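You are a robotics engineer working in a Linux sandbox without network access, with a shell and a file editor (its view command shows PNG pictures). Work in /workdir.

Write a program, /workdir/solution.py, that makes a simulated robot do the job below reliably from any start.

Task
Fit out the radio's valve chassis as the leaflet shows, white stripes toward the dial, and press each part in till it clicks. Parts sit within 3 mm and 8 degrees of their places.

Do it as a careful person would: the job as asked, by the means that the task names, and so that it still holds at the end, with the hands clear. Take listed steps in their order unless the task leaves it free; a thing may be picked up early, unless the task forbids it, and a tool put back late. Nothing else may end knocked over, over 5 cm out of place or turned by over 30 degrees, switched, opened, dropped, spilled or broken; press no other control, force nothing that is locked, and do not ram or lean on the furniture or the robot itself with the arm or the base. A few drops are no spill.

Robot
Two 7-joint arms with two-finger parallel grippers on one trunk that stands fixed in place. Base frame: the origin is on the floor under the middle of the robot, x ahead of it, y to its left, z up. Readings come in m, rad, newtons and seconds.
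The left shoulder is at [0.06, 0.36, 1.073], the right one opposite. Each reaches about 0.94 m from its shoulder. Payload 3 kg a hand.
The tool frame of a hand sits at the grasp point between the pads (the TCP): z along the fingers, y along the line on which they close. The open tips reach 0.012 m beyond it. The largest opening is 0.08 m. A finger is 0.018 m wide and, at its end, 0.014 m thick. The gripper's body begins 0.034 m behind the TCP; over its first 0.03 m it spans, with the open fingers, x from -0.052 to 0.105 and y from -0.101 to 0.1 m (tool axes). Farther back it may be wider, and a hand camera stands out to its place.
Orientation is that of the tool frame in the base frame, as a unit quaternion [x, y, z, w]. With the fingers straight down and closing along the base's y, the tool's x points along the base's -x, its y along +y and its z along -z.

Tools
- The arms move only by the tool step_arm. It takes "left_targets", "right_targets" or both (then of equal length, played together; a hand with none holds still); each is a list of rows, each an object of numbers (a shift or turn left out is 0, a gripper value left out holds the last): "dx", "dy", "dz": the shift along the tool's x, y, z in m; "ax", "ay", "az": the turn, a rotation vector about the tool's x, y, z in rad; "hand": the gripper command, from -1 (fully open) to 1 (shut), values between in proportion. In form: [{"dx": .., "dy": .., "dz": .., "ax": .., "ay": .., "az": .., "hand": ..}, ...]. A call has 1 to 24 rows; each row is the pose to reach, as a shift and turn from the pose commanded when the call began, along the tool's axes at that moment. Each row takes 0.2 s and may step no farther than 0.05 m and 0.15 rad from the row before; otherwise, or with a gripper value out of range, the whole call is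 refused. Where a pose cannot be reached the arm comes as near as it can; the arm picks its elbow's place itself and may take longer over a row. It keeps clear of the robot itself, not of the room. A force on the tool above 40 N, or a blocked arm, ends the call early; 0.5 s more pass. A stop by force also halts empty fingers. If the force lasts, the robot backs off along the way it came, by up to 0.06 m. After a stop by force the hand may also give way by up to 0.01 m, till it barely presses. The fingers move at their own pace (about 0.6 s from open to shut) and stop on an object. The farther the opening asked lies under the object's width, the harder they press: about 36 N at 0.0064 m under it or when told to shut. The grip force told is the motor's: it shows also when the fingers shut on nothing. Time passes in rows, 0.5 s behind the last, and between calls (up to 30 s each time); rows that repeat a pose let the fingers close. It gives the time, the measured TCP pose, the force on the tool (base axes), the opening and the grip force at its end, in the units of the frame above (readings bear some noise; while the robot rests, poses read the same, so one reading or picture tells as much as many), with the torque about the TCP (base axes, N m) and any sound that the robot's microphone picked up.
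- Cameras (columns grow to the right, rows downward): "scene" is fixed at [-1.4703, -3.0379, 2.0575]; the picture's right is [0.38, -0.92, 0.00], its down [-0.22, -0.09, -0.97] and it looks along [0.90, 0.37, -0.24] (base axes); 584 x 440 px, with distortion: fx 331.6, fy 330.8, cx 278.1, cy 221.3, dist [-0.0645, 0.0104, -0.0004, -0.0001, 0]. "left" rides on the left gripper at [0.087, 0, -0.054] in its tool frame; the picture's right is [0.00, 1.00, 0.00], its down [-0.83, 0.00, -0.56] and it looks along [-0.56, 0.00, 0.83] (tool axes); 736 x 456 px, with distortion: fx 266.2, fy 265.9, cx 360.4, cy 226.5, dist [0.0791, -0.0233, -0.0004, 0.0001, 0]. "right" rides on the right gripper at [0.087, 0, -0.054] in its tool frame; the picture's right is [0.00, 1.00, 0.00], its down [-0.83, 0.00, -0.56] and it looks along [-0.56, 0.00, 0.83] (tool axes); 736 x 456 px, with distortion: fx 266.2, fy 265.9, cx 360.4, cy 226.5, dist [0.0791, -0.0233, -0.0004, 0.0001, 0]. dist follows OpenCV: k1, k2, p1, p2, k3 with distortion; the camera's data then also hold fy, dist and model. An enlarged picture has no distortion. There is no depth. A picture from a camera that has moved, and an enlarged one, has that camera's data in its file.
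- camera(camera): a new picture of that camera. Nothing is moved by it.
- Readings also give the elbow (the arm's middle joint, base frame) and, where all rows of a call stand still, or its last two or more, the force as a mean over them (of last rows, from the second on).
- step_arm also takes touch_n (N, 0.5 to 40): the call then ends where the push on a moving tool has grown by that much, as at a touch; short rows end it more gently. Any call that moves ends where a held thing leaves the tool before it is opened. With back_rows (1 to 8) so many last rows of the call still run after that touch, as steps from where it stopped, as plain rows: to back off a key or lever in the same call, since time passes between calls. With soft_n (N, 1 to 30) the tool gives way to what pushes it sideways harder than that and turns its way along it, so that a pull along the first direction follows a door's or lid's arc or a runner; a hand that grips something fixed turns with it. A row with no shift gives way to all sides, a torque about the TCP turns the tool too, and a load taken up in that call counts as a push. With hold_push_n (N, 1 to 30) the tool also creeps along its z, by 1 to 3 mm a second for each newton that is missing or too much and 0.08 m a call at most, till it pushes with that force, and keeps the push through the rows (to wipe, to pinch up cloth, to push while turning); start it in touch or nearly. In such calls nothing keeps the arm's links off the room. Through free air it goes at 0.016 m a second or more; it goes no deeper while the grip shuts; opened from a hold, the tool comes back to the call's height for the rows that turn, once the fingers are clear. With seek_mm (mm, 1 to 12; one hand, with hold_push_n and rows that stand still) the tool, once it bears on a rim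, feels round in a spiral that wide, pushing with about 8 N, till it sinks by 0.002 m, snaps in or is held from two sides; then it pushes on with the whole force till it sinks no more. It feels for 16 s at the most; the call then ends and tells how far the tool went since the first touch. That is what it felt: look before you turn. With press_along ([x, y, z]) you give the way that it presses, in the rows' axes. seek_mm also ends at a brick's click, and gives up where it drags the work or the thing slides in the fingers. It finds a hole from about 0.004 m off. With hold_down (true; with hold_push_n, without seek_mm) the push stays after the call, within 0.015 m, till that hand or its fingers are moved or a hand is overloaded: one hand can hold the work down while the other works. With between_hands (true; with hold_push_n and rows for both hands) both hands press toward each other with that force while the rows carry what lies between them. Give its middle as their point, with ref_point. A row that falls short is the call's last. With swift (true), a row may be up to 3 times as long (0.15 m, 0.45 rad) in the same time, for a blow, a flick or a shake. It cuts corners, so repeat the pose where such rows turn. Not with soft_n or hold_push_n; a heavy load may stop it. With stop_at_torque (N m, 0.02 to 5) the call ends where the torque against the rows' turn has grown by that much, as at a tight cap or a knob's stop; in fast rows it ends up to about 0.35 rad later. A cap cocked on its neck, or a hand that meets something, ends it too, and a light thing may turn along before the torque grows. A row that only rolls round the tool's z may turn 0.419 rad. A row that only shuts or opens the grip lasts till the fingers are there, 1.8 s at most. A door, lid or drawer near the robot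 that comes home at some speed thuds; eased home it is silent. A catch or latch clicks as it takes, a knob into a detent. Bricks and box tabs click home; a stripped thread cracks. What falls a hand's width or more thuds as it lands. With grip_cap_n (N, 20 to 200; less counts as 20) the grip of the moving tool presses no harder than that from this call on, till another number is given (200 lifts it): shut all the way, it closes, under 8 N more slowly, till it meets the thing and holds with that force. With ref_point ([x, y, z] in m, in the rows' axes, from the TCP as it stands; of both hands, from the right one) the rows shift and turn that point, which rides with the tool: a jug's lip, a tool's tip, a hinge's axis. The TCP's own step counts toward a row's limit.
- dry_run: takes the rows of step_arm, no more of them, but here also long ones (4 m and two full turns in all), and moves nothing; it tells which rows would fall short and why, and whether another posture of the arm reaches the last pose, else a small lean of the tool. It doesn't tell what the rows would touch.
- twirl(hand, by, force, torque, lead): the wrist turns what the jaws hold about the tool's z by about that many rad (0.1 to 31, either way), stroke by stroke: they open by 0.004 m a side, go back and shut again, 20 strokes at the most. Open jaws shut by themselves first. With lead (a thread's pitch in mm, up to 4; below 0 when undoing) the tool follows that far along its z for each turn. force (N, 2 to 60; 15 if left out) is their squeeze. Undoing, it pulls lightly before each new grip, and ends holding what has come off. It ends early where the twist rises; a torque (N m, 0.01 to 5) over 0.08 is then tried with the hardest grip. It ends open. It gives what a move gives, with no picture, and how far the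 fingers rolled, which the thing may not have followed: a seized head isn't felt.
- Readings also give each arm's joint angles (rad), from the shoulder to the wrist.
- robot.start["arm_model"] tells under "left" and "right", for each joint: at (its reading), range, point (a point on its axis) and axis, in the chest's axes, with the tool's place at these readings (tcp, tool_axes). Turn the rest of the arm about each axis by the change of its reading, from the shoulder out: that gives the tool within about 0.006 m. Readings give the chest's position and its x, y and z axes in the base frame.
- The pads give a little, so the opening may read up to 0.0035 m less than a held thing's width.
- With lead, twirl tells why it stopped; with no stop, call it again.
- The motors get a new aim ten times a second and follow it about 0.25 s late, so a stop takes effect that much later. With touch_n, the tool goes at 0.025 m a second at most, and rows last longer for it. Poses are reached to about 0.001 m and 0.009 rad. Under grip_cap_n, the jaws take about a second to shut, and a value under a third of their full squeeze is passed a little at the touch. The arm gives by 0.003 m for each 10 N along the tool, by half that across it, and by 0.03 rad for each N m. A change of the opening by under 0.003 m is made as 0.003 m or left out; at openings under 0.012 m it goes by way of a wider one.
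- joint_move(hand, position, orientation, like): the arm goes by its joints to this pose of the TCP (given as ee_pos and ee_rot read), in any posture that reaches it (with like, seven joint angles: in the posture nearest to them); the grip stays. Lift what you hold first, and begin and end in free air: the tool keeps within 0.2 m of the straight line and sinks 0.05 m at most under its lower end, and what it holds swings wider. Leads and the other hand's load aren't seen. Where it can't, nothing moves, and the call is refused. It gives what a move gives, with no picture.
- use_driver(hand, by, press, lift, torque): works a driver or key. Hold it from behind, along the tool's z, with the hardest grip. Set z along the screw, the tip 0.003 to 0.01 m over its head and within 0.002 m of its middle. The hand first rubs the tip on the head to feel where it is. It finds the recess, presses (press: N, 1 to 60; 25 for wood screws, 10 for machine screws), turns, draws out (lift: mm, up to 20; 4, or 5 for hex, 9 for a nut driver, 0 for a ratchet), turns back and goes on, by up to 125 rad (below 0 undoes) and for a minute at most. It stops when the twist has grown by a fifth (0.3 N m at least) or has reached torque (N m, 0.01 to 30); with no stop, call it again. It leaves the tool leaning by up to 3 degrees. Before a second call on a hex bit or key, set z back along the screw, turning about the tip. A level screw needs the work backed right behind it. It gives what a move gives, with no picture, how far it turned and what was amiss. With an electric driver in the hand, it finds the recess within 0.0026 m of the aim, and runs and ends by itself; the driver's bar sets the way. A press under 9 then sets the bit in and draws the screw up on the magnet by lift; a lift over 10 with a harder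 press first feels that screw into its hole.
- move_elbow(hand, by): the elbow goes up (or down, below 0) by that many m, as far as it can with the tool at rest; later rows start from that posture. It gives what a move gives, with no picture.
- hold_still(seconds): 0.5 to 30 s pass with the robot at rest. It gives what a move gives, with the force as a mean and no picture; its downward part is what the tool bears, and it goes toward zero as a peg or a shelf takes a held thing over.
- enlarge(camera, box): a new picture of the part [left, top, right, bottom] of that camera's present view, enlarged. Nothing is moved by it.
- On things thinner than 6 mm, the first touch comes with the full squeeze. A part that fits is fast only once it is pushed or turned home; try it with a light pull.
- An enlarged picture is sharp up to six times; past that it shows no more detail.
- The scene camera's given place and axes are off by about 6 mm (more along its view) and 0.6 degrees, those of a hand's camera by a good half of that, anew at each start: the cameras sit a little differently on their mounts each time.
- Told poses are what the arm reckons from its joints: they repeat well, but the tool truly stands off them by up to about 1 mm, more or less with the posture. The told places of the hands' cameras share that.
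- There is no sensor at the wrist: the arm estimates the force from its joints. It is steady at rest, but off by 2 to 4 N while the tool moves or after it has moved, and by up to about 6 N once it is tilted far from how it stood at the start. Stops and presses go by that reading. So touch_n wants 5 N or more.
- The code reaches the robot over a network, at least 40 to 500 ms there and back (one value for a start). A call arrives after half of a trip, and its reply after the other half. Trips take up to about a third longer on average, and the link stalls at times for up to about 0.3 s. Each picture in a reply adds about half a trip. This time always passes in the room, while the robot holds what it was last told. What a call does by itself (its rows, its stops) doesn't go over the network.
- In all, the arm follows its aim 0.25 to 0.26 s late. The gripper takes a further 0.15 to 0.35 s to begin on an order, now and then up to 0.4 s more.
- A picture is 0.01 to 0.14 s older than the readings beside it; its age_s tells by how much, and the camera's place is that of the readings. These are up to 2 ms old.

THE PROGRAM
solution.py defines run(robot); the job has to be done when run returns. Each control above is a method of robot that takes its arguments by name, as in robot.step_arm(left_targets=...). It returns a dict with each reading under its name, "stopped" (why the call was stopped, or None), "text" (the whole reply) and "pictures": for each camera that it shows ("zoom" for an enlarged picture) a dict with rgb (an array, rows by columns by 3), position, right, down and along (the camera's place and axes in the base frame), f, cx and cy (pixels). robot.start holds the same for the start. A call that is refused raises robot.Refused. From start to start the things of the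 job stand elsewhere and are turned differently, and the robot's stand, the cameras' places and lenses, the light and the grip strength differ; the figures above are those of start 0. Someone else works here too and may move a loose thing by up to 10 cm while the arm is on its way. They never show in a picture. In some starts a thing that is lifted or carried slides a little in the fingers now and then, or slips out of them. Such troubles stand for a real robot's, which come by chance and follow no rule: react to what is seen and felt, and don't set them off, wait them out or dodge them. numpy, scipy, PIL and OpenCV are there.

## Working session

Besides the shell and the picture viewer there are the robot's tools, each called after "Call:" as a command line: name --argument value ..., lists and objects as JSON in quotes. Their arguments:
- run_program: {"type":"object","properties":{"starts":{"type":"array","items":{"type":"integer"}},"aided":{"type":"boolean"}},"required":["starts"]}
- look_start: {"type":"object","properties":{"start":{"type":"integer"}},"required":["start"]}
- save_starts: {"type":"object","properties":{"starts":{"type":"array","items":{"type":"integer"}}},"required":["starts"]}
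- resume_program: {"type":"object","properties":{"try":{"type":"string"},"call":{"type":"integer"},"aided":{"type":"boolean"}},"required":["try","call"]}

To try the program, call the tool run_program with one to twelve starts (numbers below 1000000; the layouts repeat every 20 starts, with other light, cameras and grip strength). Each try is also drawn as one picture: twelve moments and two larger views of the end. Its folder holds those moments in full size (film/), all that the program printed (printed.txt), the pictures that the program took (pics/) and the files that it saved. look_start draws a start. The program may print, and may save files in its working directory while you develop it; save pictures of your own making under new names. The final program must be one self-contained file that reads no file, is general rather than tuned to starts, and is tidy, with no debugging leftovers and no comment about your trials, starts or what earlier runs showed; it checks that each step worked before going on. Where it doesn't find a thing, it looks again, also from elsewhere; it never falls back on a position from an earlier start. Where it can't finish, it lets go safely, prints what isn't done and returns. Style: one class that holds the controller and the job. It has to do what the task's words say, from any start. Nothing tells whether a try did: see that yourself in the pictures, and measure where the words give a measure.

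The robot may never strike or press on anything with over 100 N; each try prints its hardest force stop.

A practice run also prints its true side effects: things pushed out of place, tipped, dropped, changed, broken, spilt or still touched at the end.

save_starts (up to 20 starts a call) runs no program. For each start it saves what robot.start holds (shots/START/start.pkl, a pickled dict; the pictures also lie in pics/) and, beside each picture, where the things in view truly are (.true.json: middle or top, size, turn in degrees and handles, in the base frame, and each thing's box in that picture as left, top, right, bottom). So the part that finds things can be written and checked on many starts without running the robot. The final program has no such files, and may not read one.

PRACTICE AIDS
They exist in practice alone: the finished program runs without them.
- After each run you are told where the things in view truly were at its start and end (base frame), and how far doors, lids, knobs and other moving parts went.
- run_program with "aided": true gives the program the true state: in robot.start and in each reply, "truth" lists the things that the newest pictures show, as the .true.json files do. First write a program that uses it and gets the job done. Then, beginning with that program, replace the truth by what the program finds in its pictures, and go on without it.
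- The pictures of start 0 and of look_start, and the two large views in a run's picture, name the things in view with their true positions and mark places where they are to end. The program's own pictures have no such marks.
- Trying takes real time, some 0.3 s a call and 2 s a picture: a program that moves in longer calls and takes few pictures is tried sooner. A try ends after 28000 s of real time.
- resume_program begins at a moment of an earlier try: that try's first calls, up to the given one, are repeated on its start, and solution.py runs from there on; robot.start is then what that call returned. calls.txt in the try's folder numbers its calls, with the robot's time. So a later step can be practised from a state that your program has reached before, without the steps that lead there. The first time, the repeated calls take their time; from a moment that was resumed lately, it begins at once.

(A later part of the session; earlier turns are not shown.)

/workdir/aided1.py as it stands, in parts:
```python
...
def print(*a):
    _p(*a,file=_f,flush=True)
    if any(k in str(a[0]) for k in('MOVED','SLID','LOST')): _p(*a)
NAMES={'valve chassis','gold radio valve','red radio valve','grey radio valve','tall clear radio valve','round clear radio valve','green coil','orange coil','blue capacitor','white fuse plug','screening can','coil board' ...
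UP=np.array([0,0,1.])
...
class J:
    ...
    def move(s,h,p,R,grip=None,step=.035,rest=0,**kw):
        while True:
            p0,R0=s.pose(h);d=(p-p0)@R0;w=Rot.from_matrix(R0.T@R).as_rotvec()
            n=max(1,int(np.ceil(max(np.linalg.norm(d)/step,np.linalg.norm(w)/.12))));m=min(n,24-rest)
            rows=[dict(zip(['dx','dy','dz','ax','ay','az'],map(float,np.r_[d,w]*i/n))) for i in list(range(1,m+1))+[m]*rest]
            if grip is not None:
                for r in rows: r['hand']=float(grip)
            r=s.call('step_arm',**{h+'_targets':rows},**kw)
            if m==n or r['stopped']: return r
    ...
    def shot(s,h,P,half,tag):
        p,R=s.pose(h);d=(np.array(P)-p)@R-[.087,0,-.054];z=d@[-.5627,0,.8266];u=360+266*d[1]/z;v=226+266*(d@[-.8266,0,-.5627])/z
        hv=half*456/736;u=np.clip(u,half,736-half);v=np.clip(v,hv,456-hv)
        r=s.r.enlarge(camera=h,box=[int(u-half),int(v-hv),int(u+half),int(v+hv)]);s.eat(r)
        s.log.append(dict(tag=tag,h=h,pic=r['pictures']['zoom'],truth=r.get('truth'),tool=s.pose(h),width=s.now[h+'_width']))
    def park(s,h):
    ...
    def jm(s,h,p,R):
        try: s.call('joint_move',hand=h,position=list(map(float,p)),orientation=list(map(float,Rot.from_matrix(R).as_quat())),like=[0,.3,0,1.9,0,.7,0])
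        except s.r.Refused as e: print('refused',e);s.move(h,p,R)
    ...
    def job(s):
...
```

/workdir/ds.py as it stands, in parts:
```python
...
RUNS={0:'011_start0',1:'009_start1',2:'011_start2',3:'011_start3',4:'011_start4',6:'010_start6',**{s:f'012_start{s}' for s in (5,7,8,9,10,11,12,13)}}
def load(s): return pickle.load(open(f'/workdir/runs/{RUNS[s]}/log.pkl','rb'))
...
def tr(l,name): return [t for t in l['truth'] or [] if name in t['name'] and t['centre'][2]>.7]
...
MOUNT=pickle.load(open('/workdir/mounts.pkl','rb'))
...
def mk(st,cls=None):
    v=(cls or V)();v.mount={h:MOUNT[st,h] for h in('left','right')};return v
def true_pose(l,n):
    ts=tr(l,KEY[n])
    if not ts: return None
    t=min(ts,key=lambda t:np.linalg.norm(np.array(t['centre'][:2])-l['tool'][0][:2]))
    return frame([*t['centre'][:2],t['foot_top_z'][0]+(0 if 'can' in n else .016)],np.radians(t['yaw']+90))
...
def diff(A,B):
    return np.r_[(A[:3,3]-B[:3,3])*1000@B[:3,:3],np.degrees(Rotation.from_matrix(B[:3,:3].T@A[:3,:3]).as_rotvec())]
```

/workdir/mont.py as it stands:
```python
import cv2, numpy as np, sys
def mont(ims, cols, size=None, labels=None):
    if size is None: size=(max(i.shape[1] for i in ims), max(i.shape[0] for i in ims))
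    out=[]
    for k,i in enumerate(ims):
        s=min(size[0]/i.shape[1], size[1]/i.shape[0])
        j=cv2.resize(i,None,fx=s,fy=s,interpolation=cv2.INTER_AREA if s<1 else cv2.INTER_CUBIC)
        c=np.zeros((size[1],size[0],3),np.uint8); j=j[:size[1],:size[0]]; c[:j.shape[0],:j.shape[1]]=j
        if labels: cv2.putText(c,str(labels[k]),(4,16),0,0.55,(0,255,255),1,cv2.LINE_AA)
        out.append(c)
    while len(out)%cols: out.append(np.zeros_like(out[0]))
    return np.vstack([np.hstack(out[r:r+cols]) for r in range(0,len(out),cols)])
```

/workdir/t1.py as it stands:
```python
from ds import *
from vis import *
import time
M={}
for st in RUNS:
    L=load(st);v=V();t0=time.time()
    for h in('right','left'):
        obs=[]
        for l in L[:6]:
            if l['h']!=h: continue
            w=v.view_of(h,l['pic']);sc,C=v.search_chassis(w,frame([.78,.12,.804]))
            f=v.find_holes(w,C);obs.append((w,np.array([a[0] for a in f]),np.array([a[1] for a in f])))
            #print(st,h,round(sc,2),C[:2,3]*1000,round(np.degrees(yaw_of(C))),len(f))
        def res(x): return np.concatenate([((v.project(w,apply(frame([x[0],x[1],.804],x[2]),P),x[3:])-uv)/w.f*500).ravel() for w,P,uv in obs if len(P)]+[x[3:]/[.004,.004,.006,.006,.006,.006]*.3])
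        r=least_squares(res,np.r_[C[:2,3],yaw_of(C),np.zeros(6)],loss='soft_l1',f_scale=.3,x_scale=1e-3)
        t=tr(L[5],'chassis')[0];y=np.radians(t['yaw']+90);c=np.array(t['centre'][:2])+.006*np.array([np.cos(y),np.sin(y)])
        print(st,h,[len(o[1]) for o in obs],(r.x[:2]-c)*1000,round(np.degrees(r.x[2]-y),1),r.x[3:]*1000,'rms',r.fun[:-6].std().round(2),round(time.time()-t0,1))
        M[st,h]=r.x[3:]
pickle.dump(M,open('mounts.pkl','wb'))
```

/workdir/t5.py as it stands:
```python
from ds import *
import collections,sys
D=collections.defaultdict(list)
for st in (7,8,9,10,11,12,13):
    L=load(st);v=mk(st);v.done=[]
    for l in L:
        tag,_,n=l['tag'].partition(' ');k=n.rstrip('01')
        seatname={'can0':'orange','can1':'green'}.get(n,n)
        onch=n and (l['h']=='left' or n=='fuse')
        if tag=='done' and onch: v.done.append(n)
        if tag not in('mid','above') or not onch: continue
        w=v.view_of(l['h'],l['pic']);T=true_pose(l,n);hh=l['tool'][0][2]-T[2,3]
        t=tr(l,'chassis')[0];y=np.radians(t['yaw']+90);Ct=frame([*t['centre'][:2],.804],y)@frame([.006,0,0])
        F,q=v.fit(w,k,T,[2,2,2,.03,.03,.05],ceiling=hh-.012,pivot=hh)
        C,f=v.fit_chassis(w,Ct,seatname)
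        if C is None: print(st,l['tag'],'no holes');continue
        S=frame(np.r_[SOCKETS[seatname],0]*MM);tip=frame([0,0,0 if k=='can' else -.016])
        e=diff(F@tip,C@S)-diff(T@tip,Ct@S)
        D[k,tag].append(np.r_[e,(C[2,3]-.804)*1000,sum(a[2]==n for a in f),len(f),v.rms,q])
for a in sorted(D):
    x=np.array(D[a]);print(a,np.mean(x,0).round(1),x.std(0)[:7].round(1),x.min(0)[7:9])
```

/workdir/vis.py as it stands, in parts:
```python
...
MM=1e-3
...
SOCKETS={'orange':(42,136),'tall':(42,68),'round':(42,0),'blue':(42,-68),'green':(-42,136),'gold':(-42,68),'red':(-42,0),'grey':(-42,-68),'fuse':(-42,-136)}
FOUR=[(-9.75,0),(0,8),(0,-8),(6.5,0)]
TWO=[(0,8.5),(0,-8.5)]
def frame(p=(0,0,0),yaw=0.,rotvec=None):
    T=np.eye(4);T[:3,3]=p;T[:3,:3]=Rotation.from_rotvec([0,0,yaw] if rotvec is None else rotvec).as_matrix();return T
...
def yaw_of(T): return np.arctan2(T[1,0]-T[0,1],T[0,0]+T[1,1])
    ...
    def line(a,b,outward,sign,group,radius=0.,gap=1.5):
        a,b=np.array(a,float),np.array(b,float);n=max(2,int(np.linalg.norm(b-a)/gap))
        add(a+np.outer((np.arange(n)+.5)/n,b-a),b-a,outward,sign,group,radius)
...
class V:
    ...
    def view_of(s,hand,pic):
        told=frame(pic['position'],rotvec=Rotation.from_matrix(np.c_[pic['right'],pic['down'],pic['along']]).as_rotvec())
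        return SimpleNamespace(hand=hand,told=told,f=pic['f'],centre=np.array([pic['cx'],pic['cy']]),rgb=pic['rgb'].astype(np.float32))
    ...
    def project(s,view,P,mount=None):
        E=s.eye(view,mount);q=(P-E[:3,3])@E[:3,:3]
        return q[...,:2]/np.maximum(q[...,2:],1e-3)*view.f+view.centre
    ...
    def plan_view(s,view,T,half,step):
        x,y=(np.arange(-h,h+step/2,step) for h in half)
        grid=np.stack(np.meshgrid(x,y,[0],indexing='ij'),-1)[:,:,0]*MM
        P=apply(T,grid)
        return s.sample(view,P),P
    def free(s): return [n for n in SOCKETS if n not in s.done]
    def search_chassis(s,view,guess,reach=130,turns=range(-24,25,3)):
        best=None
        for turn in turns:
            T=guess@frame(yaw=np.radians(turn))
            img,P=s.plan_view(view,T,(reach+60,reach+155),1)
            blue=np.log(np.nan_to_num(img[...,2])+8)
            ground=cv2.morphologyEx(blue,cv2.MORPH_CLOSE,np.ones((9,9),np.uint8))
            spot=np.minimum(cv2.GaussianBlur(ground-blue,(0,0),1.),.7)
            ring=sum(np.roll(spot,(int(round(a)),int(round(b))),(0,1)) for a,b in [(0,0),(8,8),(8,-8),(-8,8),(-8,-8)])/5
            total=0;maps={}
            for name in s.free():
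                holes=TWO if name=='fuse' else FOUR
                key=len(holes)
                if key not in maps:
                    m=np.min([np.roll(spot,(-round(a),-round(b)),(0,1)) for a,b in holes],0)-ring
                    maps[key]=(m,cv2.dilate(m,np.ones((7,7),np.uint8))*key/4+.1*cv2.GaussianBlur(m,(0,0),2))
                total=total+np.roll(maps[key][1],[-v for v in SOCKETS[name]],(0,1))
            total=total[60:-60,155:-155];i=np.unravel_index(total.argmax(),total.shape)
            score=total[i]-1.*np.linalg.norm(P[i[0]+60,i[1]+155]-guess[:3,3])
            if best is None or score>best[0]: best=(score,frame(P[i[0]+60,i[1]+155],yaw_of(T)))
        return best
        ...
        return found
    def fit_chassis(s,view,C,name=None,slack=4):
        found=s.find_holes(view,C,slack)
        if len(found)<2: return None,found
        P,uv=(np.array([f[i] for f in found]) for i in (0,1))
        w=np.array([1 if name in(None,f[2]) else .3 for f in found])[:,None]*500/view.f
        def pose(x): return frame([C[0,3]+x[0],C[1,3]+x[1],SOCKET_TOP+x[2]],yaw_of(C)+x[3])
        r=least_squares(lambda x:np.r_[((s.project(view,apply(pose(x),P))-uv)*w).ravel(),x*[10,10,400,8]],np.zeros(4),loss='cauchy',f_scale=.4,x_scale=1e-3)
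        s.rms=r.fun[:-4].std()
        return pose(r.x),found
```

View /workdir/v/a.png

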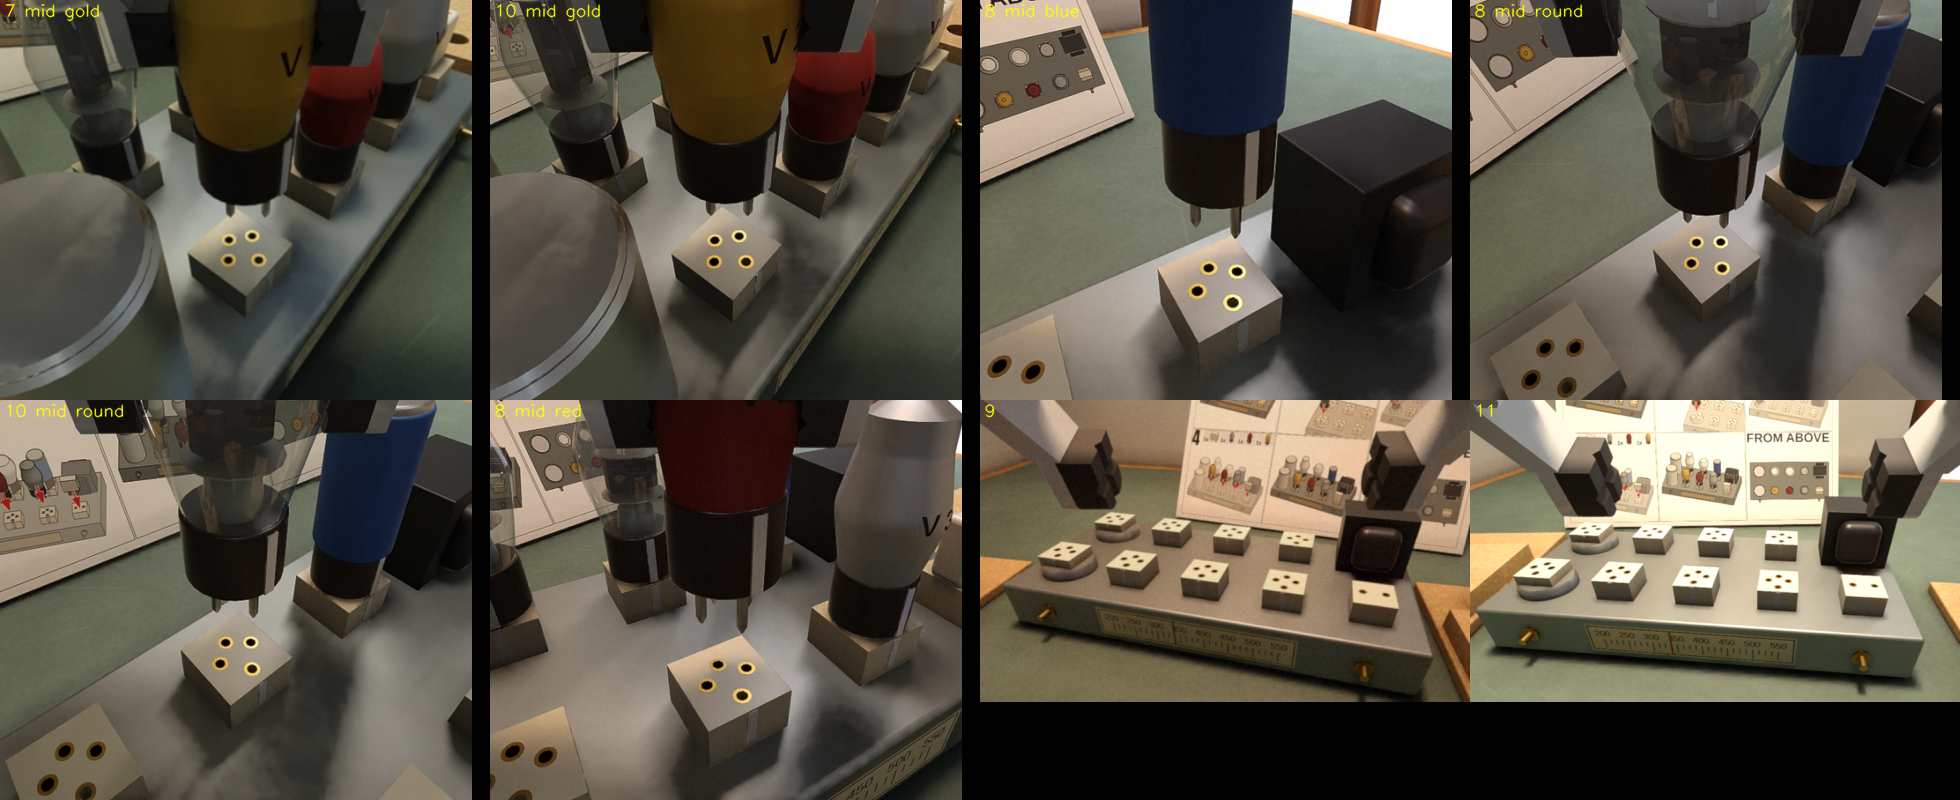

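```bash
cd /workdir && python - <<'E'
s=open('vis.py').read()
a=s.index('    def search_chassis');b=s.index('    def fit_chassis')
s=s[:a]+'''    def hole_map(s,view,T,half,k):
        img,P=s.plan_view(view,T,half,1/k)
        seen=np.isfinite(img[...,0]);img=np.nan_to_num(img)
        ground=cv2.medianBlur(img.astype(np.uint8),14*k+1)
        lack=np.log(ground+6.)-np.log(img+6)
        hole=np.clip(np.maximum(lack[...,2],1.5*(lack[...,2]-lack[...,0]))*5-.6,0,1)*seen
        r=np.hypot(*np.mgrid[-5*k:5*k+1,-5*k:5*k+1])/k
        disc,halo=(r<2.8)*1.,(abs(r-4.2)<.5)*1.
        return cv2.filter2D(hole,-1,disc/disc.sum()-halo/halo.sum()),hole,P
    def search_chassis(s,view,guess,reach=130,turns=range(-24,25,3)):
        best=None
        for turn in turns:
            T=guess@frame(yaw=np.radians(turn))
            match,_,P=s.hole_map(view,T,(reach+60,reach+155),1)
            total=0;maps={}
            for name in s.free():
                holes=TWO if name=='fuse' else FOUR
                key=len(holes)
                if key not in maps:
                    m=np.min([np.roll(match,(-round(a),-round(b)),(0,1)) for a,b in holes],0)
                    maps[key]=(cv2.dilate(m,np.ones((7,7),np.uint8))+.2*m)*(key/4)**2
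                total=total+np.roll(maps[key],[-v for v in SOCKETS[name]],(0,1))
            total=total[60:-60,155:-155];i=np.unravel_index(total.argmax(),total.shape)
            score=total[i]-1.*np.linalg.norm(P[i[0]+60,i[1]+155]-guess[:3,3])
            if best is None or score>best[0]: best=(score,frame(P[i[0]+60,i[1]+155],yaw_of(T)))
        return best
    def find_holes(s,view,chassis,slack=4):
        found=[];k=4
        for name in s.free():
            holes=np.array(TWO if name=='fuse' else FOUR,float)
            match,hole,P=s.hole_map(view,chassis@frame(np.r_[SOCKETS[name],0]*MM),(20,20),k)
            n=int(slack*k);at=np.round((holes+20)*k).astype(int)
            total=sum(match[a-n:a+n+1,b-n:b+n+1] for a,b in at)
            at+=np.array(np.unravel_index(total.argmax(),total.shape))-n
            near=np.hypot(*np.mgrid[-17:18,-17:18])<17
            for xy,(a,b) in zip(holes,at):
                win=np.s_[a-17:a+18,b-17:b+18]
                if match[a-2:a+3,b-2:b+3].max()>.6:
                    m=hole[win]*near
                    found.append((np.r_[xy+SOCKETS[name],0]*MM,s.project(view,(P[win]*m[...,None]).sum((0,1))/m.sum()),name))
        return found
'''+s[b:]
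open('vis.py','w').write(s)
E
python t1.py | cut -c1-120 | awk 'NR%2==1{printf "%s || ",$0;next}1' | sed 's/  */ /g' | cut -c1-220; python t5.py | grep -v above
```

```text
0 right [26, 34, 34] [-0.56 0.32] 0.2 [-0. 1.51 2.55 0.52 -0.56 0.47] rms 0.13 3.3 || 0 left [32, 34, 34] [ 0.64 -1.53] 0.1 [-0.52 0.49 5.06 -7.1 -2.14 -7.43] rms 0.23 6.5
1 right [23, 34, 34] [-0.1 0.71] -0.0 [-0.55 -0.85 -0.63 2.29 0.1 -1.64] rms 0.14 3.5 || 1 left [32, 34, 33] [-0.51 -1.16] -0.0 [-0.73 1.01 -6.92 -2.02 -2.08 2.04] rms 0.12 7.1
2 right [30, 31, 32] [-1.06 1.05] 0.3 [-3.45 -1.58 -9.62 -2.92 1.77 -4.77] rms 0.21 3.5 || 2 left [32, 32, 34] [-0.48 -1.5 ] 0.3 [-2.58 2.16 -2.83 -5.59 -2.42 5.45] rms 0.12 7.0
3 right [30, 32, 34] [-0.28 -0.93] 0.1 [ 1.12 1.47 2.71 0.81 10.82 -0.28] rms 0.12 3.3 || 3 left [32, 33, 34] [-0.79 -1.04] 0.2 [-3.82 1.99 0.29 -0.11 4.48 -1. ] rms 0.13 6.6
4 right [23, 32, 34] [-0.47 1.64] -0.1 [-3.86 -2.52 -9.1 2.04 -1.27 4.66] rms 0.17 3.3 || 4 left [32, 34, 34] [0.05 0.18] -0.1 [ 1.15 -0.34 -0.69 -4.56 -0.1 -2.45] rms 0.1 6.5
6 right [26, 34, 34] [-1.65 1.79] 0.1 [-1.72 -0. 1.91 -8.51 8.43 5.44] rms 0.23 3.5 || 6 left [32, 34, 34] [-0.46 -0.93] -0.1 [-0.72 0.76 0.7 -0.97 4.34 -3.57] rms 0.14 7.0
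5 right [27, 32, 34] [0.24 0.12] 0.2 [-0.05 0.15 -2.32 -5.23 2.11 -0.68] rms 0.21 3.3 || 5 left [32, 34, 34] [0.7 2.12] 0.4 [ 0.15 -0.04 4.23 0.75 -2.46 -0.56] rms 0.12 6.5
7 right [28, 34, 34] [-0.77 1.66] 0.5 [-0.74 -1.52 -1.47 -5.14 4.26 -1.6 ] rms 0.23 3.3 || 7 left [31, 32, 34] [-0.22 -0.1 ] 0.4 [ 0.6 -0.94 -4.66 -2.87 2.22 6. ] rms 0.12 6.6
8 right [24, 34, 34] [0.52 0.06] 0.1 [-1.35 0.36 -0.37 -2.13 6.95 1.45] rms 0.21 3.1 || 8 left [32, 30, 34] [ 0.35 -0.46] 0.1 [-0.57 1.1 3.85 -4.79 5.65 2.96] rms 0.1 6.4
9 right [30, 33, 34] [-0.83 0.83] -0.1 [-0.37 -0.6 -6.34 -2.81 -2.99 -4.96] rms 0.16 3.7 || 9 left [32, 34, 34] [ 0.02 -0.05] -0.1 [ 1.3 0.52 2.9 0.97 -3.52 2.65] rms 0.17 7.2
10 right [30, 32, 34] [ 0.23 -1.62] 0.1 [ 2.21 0.15 -1.08 3.69 1.24 0.89] rms 0.19 3.1 || 10 left [32, 34, 34] [ 0.21 -0.07] 0.4 [-1.87 0.07 3.18 4.53 9.93 -2.26] rms 0.1 6.9
11 right [24, 32, 25] [-82.65 186.48] 26.2 [ 68.92 -30.19 40.95 -215.44 261.12 -299.9 ] rms 16.09 3.1 || 11 left [32, 34, 34] [ 0.37 -0.59] 0.1 [ -1.05 -3.47 5.42 -8.8 -0.28 -10.47] rms 0.11 6.2
12 right [24, 32, 34] [-0.53 -0.69] -0.4 [-0.2 -0.03 -0.69 -1.35 -5.89 2.64] rms 0.09 3.0 || 12 left [32, 32, 34] [ 0.73 -0.46] -0.2 [-2.82 3.52 0.2 0.33 1.85 -4.94] rms 0.1 5.8
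13 right [23, 34, 34] [0.05 0.1 ] -0.2 [ 0.67 0.84 4.71 -2.68 1.77 3.36] rms 0.11 3.0 || 13 left [32, 34, 34] [ 0.06 -0.26] -0.0 [-4.16 -0.96 5.73 -0.2 7.02 2.17] rms 0.19 6.0
11 mid fuse no holes
('blue', 'mid') [ 0.3  0.   0.3 -0.3 -0.2 -0.  -0.2  4.   7.1  0.2  0.9] [0.6 0.8 0.4 0.3 0.3 0.4 0.3] [4. 6.]
('can', 'mid') [ 0.   0.1 -0.2 -0.1  0.  -0.1 -0.   0.  12.4  0.1  0.7] [0.7 0.6 0.4 0.2 0.2 0.2 0.2] [0. 8.]
('fuse', 'mid') [-0.5  0.1 -0.2  0.1  0.4  0.  -0.1  2.   6.   0.4  0.8] [0.8 0.4 0.2 0.2 0.1 0.3 0.4] [2. 6.]
('gold', 'mid') [ 0.   0.4  0.8  0.  -0.1  0.4 -0.3  4.   4.   0.1  0.9] [0.5 0.8 0.3 0.2 0.3 0.1 0.1] [4. 4.]
('green', 'mid') [ 0.   0.   0.   0.1 -0.1  0.1  0.   4.  16.   0.1  0.9] [0.6 0.3 0.3 0.2 0.2 0.4 0.1] [ 4. 16.]
('grey', 'mid') [ 0.   0.1  0.2  0.   0.1  0.1 -0.3  4.  12.   0.1  0.9] [0.5 0.6 0.3 0.5 0.3 0.6 0.3] [ 4. 12.]
('orange', 'mid') [-0.2  0.1  0.3 -0.1  0.1 -0.1 -0.1  4.   8.   0.1  0.9] [0.4 0.6 0.3 0.3 0.2 0.4 0.2] [4. 8.]
('red', 'mid') [ 0.2 -0.3  0.  -0.2  0.6  0.1 -0.2  4.   7.4  0.2  0.9] [0.5 0.6 0.3 0.6 0.4 0.2 0.2] [4. 7.]
('round', 'mid') [-0.3  0.6  1.   0.5  0.4 -0.3 -0.2  4.  11.9  0.2  0.9] [0.8 0.6 0.2 0.5 0.6 0.4 0.3] [ 4. 10.]
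('tall', 'mid') [-0.2  0.   0.5 -0.   0.2  0.2 -0.1  4.   4.   0.1  0.8] [0.8 0.5 0.2 0.3 0.2 0.5 0.2] [4. 4.]
```

```bash
cd /workdir && sed -i 's/for l in L\[:6\]:/for il,l in enumerate(L[:6]):/; s/sc,C=v.search_chassis(w,frame(\[.78,.12,.804\]))/sc,C=v.search_chassis(w,frame([.78,.12,.804])) if il%3<2 else (0,C)/; s/f=v.find_holes(w,C);/f=v.find_holes(w,C,8);/' t1.py && python t1.py | awk '{print $1,$2,$(NF-1)}' | tr '\n' ';'; python - <<'E'
from ds import *
out=[]
for st,i,nm in [(0,0,'coil board'),(0,3,'valve board'),(9,0,'coil board')]:
  L=load(st);v=mk(st);l=L[i];w=v.view_of(l['h'],l['pic']);t=tr(l,nm)[0];print(t)
  for z in (.772,.752):
    im,P=v.plan_view(w,frame([*t['centre'][:2],z],np.radians(t['yaw']+90)),(140,130),.5)
    im=np.nan_to_num(im)[::-1,::-1]
    if st==9: m=np.log(im[...,0]+5)-np.log(im[...,1]+5);im=np.dstack([np.clip(m*400+60,0,255)]*3)
    im=im[...,::-1].astype(np.uint8).copy()
    for a in range(-120,121,20):
        cv2.putText(im,'-%d'%a,(0,(140-a)*2+3),0,.4,(0,255,255));cv2.line(im,((130-a)*2,0),((130-a)*2,8),(0,255,255))
    for a in(-105,105): cv2.line(im,((130-a)*2,0),((130-a)*2,999),(255,255,0))
    for a in(-115,115): cv2.line(im,(0,(140-a)*2),(999,(140-a)*2),(255,255,0))
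    out.append(im)
cv2.imwrite('v/a.png',mont(out[::2]+out[1::2],3))
E
```

```text
0 right 0.13;0 left 0.23;1 right 0.14;{'name': 'coil board', 'centre': [0.731, -0.208, 0.756], 'size': [0.21, 0.23, 0.032], 'yaw': -97.0, 'tilt': 0, 'foot_top_z': [0.74, 0.772]}
{'name': 'valve board', 'centre': [0.733, 0.448, 0.756], 'size': [0.21, 0.23, 0.032], 'yaw': -79.0, 'tilt': 0, 'foot_top_z': [0.74, 0.772]}
{'name': 'coil board', 'centre': [0.748, -0.2, 0.756], 'size': [0.21, 0.23, 0.032], 'yaw': -90.0, 'tilt': 0, 'foot_top_z': [0.74, 0.772]}Traceback (most recent call last):
  File "/workdir/t1.py", line 12, in <module>
    f=v.find_holes(w,C,8);obs.append((w,np.array([a[0] for a in f]),np.array([a[1] for a in f])))
  File "/workdir/vis.py", line 154, in find_holes
    m=hole[win]*near
      ~~~~~~~~~^~~~~
ValueError: operands could not be broadcast together with shapes (0,35) (35,35) 
```

View /workdir/v/a.png

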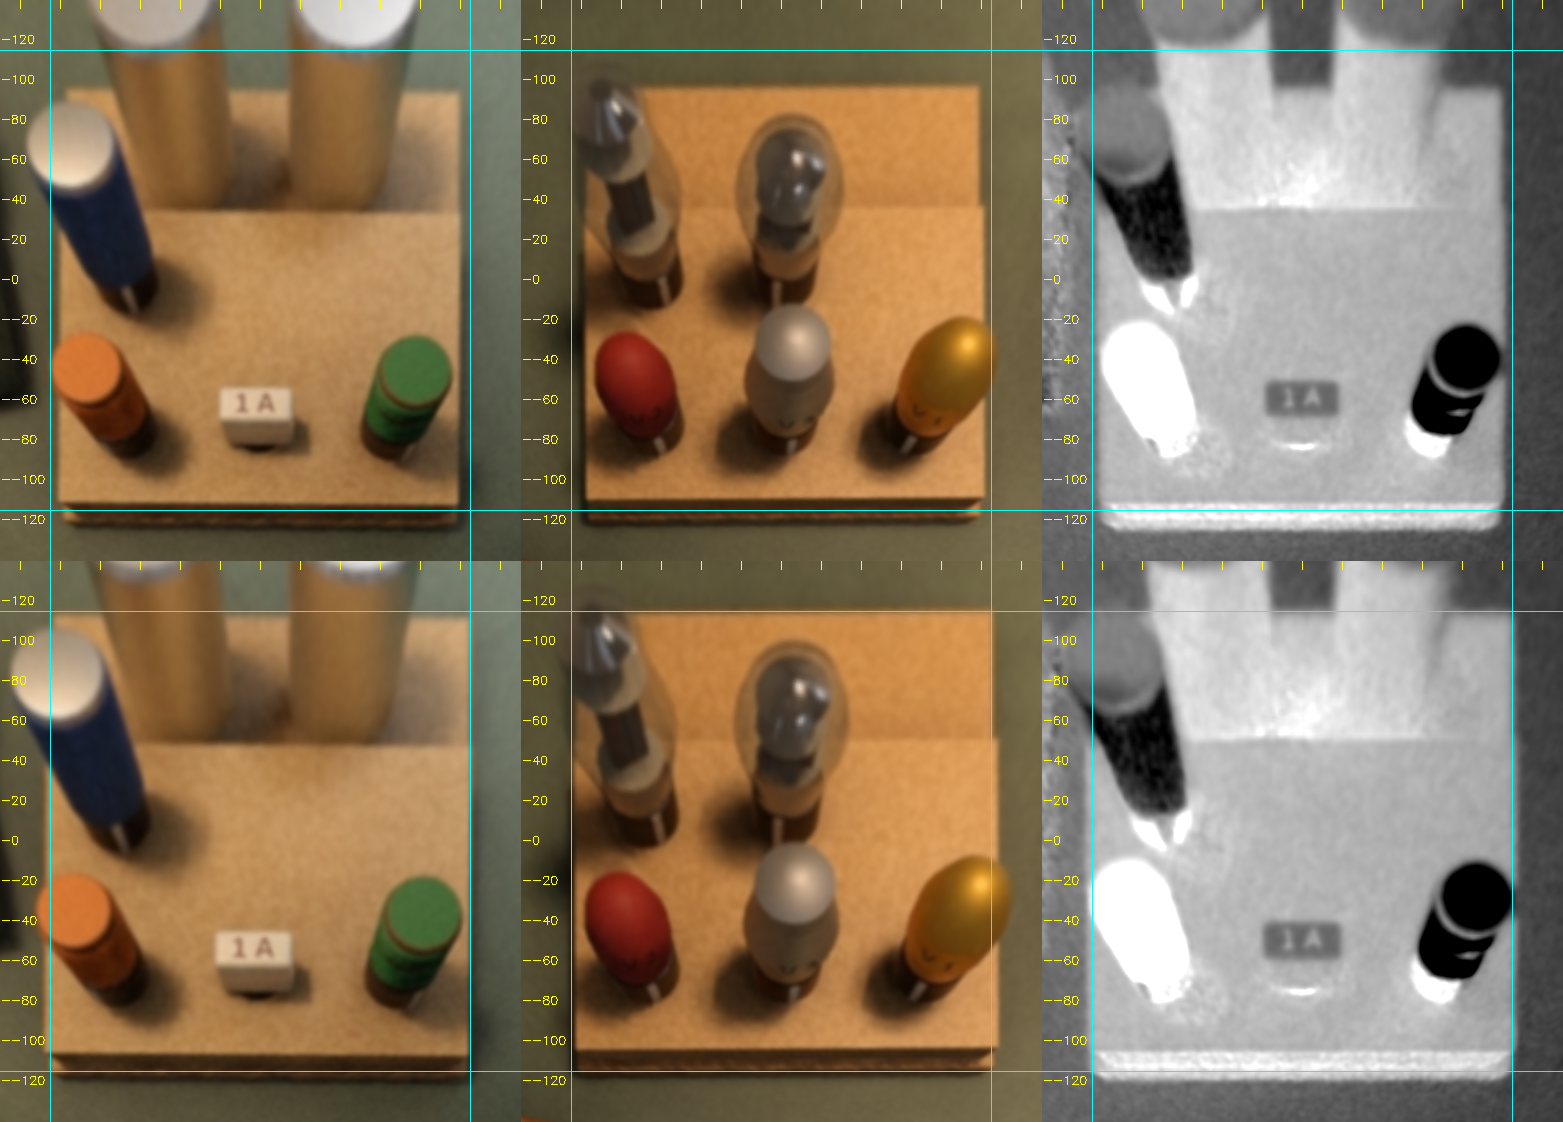

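```bash
cd /workdir && cat > main.py <<'E'
"""Fit out the radio's valve chassis as its leaflet shows.

All things are found with the hand cameras. The socket holes give the chassis and
calibrate the cameras; parts are found by fitting their outlines to edges. Above its
socket a part is measured again as it sits in the fingers, in one picture with the holes.

Poses are 4x4 matrices in metres. The measures of things are listed in millimetres, in
frames with x away from the robot, y to its left and z up; a part's frame lies under
its base, with the stripe toward -x.
"""
from itertools import product
from types import SimpleNamespace

import cv2
import numpy as np
from numpy.linalg import inv, norm
from scipy.optimize import least_squares
from scipy.spatial.transform import Rotation

MM = 0.001
DEG = np.pi / 180
UP = np.array([0.0, 0.0, 1.0])
SIDE = {'left': 1, 'right': -1}

# Heights above the floor.
TABLE, PLATE, RACK, DECK, SOCKET_TOP = 0.740, 0.752, 0.772, 0.785, 0.804
CARRY_HEIGHT, TRAVEL_HEIGHT = 0.955, 1.02

# The leaflet: the parts in the order of its steps, with their sockets on the chassis.
SOCKETS = {
    'orange': (42, 136), 'green': (-42, 136),
    'back can': (42, 136), 'front can': (-42, 136),
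    'blue': (42, -68), 'round': (42, 0), 'tall': (42, 68),
    'fuse': (-42, -136), 'grey': (-42, -68), 'red': (-42, 0), 'gold': (-42, 68),
}
# Each part's place on its board: board, x, y, turn in degrees.
STORES = {
    'orange': ('coils', -73, 66, -20), 'green': ('coils', -73, -66, 25),
    'back can': ('coils', 74, 40, 0), 'front can': ('coils', 74, -40, 0),
    'blue': ('coils', 0, 66, 15), 'fuse': ('coils', -73, 0, 0),
    'round': ('valves', 0, 0, -15), 'tall': ('valves', 0, 66, 30),
    'grey': ('valves', -73, 0, 10), 'red': ('valves', -73, 66, 20),
    'gold': ('valves', -73, -66, -25),
}

# Shapes: (radius, height) along the side, rims that show as edges, pins, grip heights.
PIN_LENGTH, PIN_RADIUS, POCKET_RADIUS = 16, 1.46, 11.5
FOUR_PINS = [(-9.75, 0), (0, 8), (0, -8), (6.5, 0)]
BASE = [(15.82, 0), (15.82, 23.5), (15.1, 24)]
COIL = SimpleNamespace(
    side=BASE + [(14.5, 24.1), (14.5, 27), (15.65, 27.1), (15.65, 61), (14.5, 61.1), (14.5, 66)],
    rims=[(13.8, 66)], pins=FOUR_PINS, grips=(48, 53))
CAN = SimpleNamespace(
    side=[(26.22, 0), (26.22, 89), (24.1, 92)],
    rims=[(26.22, 0), (26.22, 89), (24.1, 92)], pins=[], grips=(70, 78))
FUSE = SimpleNamespace(
    side=[(16.9, 0), (16.9, 32)], half=np.array([8, 16.9, 16]), rounding=2.8,
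    pins=[(0, 8.5), (0, -8.5)], grips=(20, 23))
POCKET = SimpleNamespace(pins=[])
SHAPES = {
    'orange': COIL, 'green': COIL, 'back can': CAN, 'front can': CAN, 'fuse': FUSE,
    'blue': SimpleNamespace(
        side=[(15.82, 0), (15.82, 23), (17.42, 24), (17.42, 81), (15.5, 83)],
        rims=[(17.3, 23.9)], pins=FOUR_PINS, grips=(60, 70)),
    'round': SimpleNamespace(
        side=BASE + [(20.5, 46), (22.7, 60), (19.8, 72), (12, 81), (4, 84)],
        rims=[], pins=FOUR_PINS, grips=(60,)),
    'tall': SimpleNamespace(
        side=BASE + [(21.8, 57), (21.8, 62), (14.5, 88), (14.5, 99), (4, 108)],
        rims=[], pins=FOUR_PINS, grips=(60, 92)),
    'grey': SimpleNamespace(
        side=BASE + [(19.4, 45), (19.4, 52), (14.5, 70), (14.5, 80), (4, 88)],
        rims=[(15.2, 24)], pins=FOUR_PINS, grips=(49, 75)),
    'red': SimpleNamespace(
        side=BASE + [(16.8, 37), (16.8, 52), (12.1, 66), (4, 72)],
        rims=[(15.2, 24)], pins=FOUR_PINS, grips=(45, 49)),
    'gold': SimpleNamespace(
        side=BASE + [(17.9, 41), (17.9, 60), (13.2, 74), (4, 82)],
        rims=[(15.2, 24)], pins=FOUR_PINS, grips=(51, 56)),
}

# Boxes round the gripper in the tool frame, and round one finger from its pad outward.
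PALM_BOXES = [((-20, -102, -60), (20, 102, -34)), ((-27, -102, -120), (27, 102, -60)),
              ((-53, -19, -88), (-27, 19, -44)), ((74, -19, -88), (112, 19, -47)),
              ((27, -8, -102), (80, 8, -68)), ((-46, -46, -230), (46, 90, -100))]
FINGER_BOXES = [((-10, 0, -9), (10, 15, 12)), ((-11, 6, -20), (11, 22, -9)),
                ((-12, 8, -36), (12, 27, -20))]
EASY_POSTURE = [0, 0.3, 0, 1.9, 0, 0.7, 0]
WRIST_LIMIT_Y = 0.58  # keeps the forearm off the wall on the left


def frame(position=(0, 0, 0), yaw=0.0, turn=None):
    pose = np.eye(4)
    pose[:3, :3] = Rotation.from_rotvec([0, 0, yaw] if turn is None else turn).as_matrix()
    pose[:3, 3] = position
    return pose


def hand_pose(position, yaw, tilt):
    """Fingers down, heading along yaw and tipped forward by tilt."""
    return frame(position, yaw) @ frame(turn=[0, np.pi - tilt, 0])


def raised(pose, by):
    return frame(UP * by) @ pose


def at_height(pose, z):
    return raised(pose, z - pose[2, 3])


def apply(pose, points):
    """Points moved by one pose, or by each of a stack of poses."""
    if pose.ndim == 3:
        return points @ pose[:, :3, :3].transpose(0, 2, 1) + pose[:, None, :3, 3]
    return np.asarray(points) @ pose[:3, :3].T + pose[:3, 3]


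def offset(start, end):
    """Shift and rotation vector from one pose to another, in the first one's axes."""
    change = inv(start) @ end
    return np.r_[change[:3, 3], Rotation.from_matrix(change[:3, :3]).as_rotvec()]


def near(first, second, distance, angle):
    change = offset(first, second)
    return norm(change[:3]) < distance and norm(change[3:]) < angle


def yaw_of(pose):
    return np.arctan2(pose[1, 0] - pose[0, 1], pose[0, 0] + pose[1, 1])


def unit(vectors):
    return vectors / norm(vectors, axis=-1, keepdims=True)


class ChassisFitter:
    """Controller and job. A step that goes wrong raises RuntimeError and is tried anew."""

    def __init__(self, robot):
        self.robot = robot
        self.now = robot.start
        self.lens = {}
        for hand in SIDE:
            view = self.view_of(hand, robot.start['pictures'][hand])
            self.lens[hand] = SimpleNamespace(
                on_tool=inv(self.tool(hand)) @ view.told, f=view.f, centre=view.centre,
                size=np.array(view.rgb.shape[1::-1]))
        self.mount = {hand: np.zeros(6) for hand in SIDE}
        self.chassis = None
        self.boards = {}
        self.loose = {}
        self.fitted = []
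        self.hand = None
        self.held = None
        self.clicked = False

    # ---- Moving

    def tool(self, hand):
        turn = Rotation.from_quat(self.now[f'{hand}_ee_rot']).as_rotvec()
        return frame(self.now[f'{hand}_ee_pos'], turn=turn)

    def call(self, control, **arguments):
        self.now = getattr(self.robot, control)(**arguments)
        self.clicked |= 'heard: snap' in self.now['text']
        return self.now['stopped']

    def move(self, goal, step=0.035, opening=None, rest=0, **options):
        """Take the working hand straight to goal. Returns why it was stopped, if it was."""
        for _ in range(8):
            way = offset(self.tool(self.hand), goal)
            count = int(max(norm(way[:3]) / step, norm(way[3:]) / 0.12)) + 1
            taken = min(count, 24 - rest)
            rows = [dict(zip(('dx', 'dy', 'dz', 'ax', 'ay', 'az'), map(float, way * i / count)))
                    for i in [*range(1, taken + 1), *[taken] * rest]]
            if opening is not None:
                rows = [dict(row, hand=float(1 - opening / 0.04)) for row in rows]
            stopped = self.call('step_arm', **{f'{self.hand}_targets': rows}, **options)
            if stopped or taken == count:
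                break
        return stopped

    def go(self, goal, **options):
        """Move through free air and check the arrival."""
        for _ in range(2):
            stopped = self.move(goal, **options)
            self.check_grip()
            if near(self.tool(self.hand), goal, 0.006, 0.05):
                return
        raise RuntimeError(f'the hand did not get there ({stopped or "out of reach"})')

    def settle(self, goal):
        for _ in range(3):
            self.move(goal, step=0.012, rest=1)
            if near(self.tool(self.hand), goal, 0.0004, 0.005):
                break

    def set_jaws(self, opening):
        self.move(self.tool(self.hand), opening=opening, rest=4)
        return self.now[f'{self.hand}_width']

    def rise(self):
        pose = self.tool(self.hand)
        if pose[2, 3] < TRAVEL_HEIGHT - 0.005:
            self.move(at_height(pose, TRAVEL_HEIGHT))

    def swing(self, goal):
        """Take the empty hand, high over the table, to goal in an easy posture."""
        self.rise()
        try:
            self.call('joint_move', hand=self.hand, position=goal[:3, 3].tolist(), like=EASY_POSTURE,
                      orientation=Rotation.from_matrix(goal[:3, :3]).as_quat().tolist())
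        except self.robot.Refused:
            self.move(goal)

    def park(self):
        if self.hand:
            self.swing(hand_pose((0.5, 0.4 * SIDE[self.hand], 1.05), 0, 0))
        self.hand = None

    def use(self, hand):
        """One hand works at a time; the other waits at its own side."""
        if hand != self.hand:
            self.park()
            self.hand = hand

    # ---- Pictures

    @staticmethod
    def view_of(hand, picture):
        axes = np.c_[picture['right'], picture['down'], picture['along']]
        return SimpleNamespace(
            hand=hand, told=frame(picture['position'], turn=Rotation.from_matrix(axes).as_rotvec()),
            f=picture['f'], centre=np.array([picture['cx'], picture['cy']]),
            rgb=np.asarray(picture['rgb'], np.float32), blurred={})

    def look(self, points, margin):
        """An enlarged picture of the points, with margin metres to spare round them."""
        lens = self.lens[self.hand]
        local = apply(inv(self.tool(self.hand) @ lens.on_tool), np.atleast_2d(points))
        depth = np.maximum(local[:, 2:], 0.03)
        pixels, spare = local[:, :2] / depth * lens.f + lens.centre, margin / depth * lens.f
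        low = np.clip((pixels - spare).min(0), 0, lens.size)
        high = np.clip((pixels + spare).max(0), 0, lens.size)
        half = np.clip(((high - low) / lens.size).max(), 0.2, 0.99) * lens.size / 2
        middle = np.clip((low + high) / 2, half, lens.size - half)
        box = [int(value) for value in np.r_[middle - half, middle + half]]
        reply = self.robot.enlarge(camera=self.hand, box=box)
        return self.view_of(self.hand, reply['pictures']['zoom'])

    def eye(self, view, mount=None):
        mount = self.mount[view.hand] if mount is None else mount
        return view.told @ frame(mount[:3], turn=mount[3:])

    def project(self, view, points, mount=None):
        local = apply(inv(self.eye(view, mount)), points)
        return local[..., :2] / np.maximum(local[..., 2:], MM) * view.f + view.centre

    def sample(self, view, points, blur=0.8):
        """Colours at a two-dimensional array of points; NaN outside the picture."""
        blur = round(blur, 1)
        if blur not in view.blurred:
            view.blurred[blur] = cv2.GaussianBlur(view.rgb, (0, 0), blur)
        pixels = np.clip(self.project(view, points), -9, 9999).astype(np.float32)
        return cv2.remap(view.blurred[blur], pixels, None, cv2.INTER_LINEAR, borderValue=(np.nan,) * 3)

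    def plan_view(self, view, pose, half, step):
        """The picture as seen from above on the plane of pose, and each pixel's point."""
        x, y = (np.arange(-extent, extent + step / 2, step) for extent in half)
        points = apply(pose, np.stack(np.meshgrid(x, y, [0], indexing='ij'), -1)[:, :, 0] * MM)
        return self.sample(view, points), points

    # ---- Finding the chassis and the boards

    def open_sockets(self):
        return [name for name in SOCKETS if name not in self.fitted and SHAPES[name].pins]

    def hole_maps(self, view, pose, half, scale):
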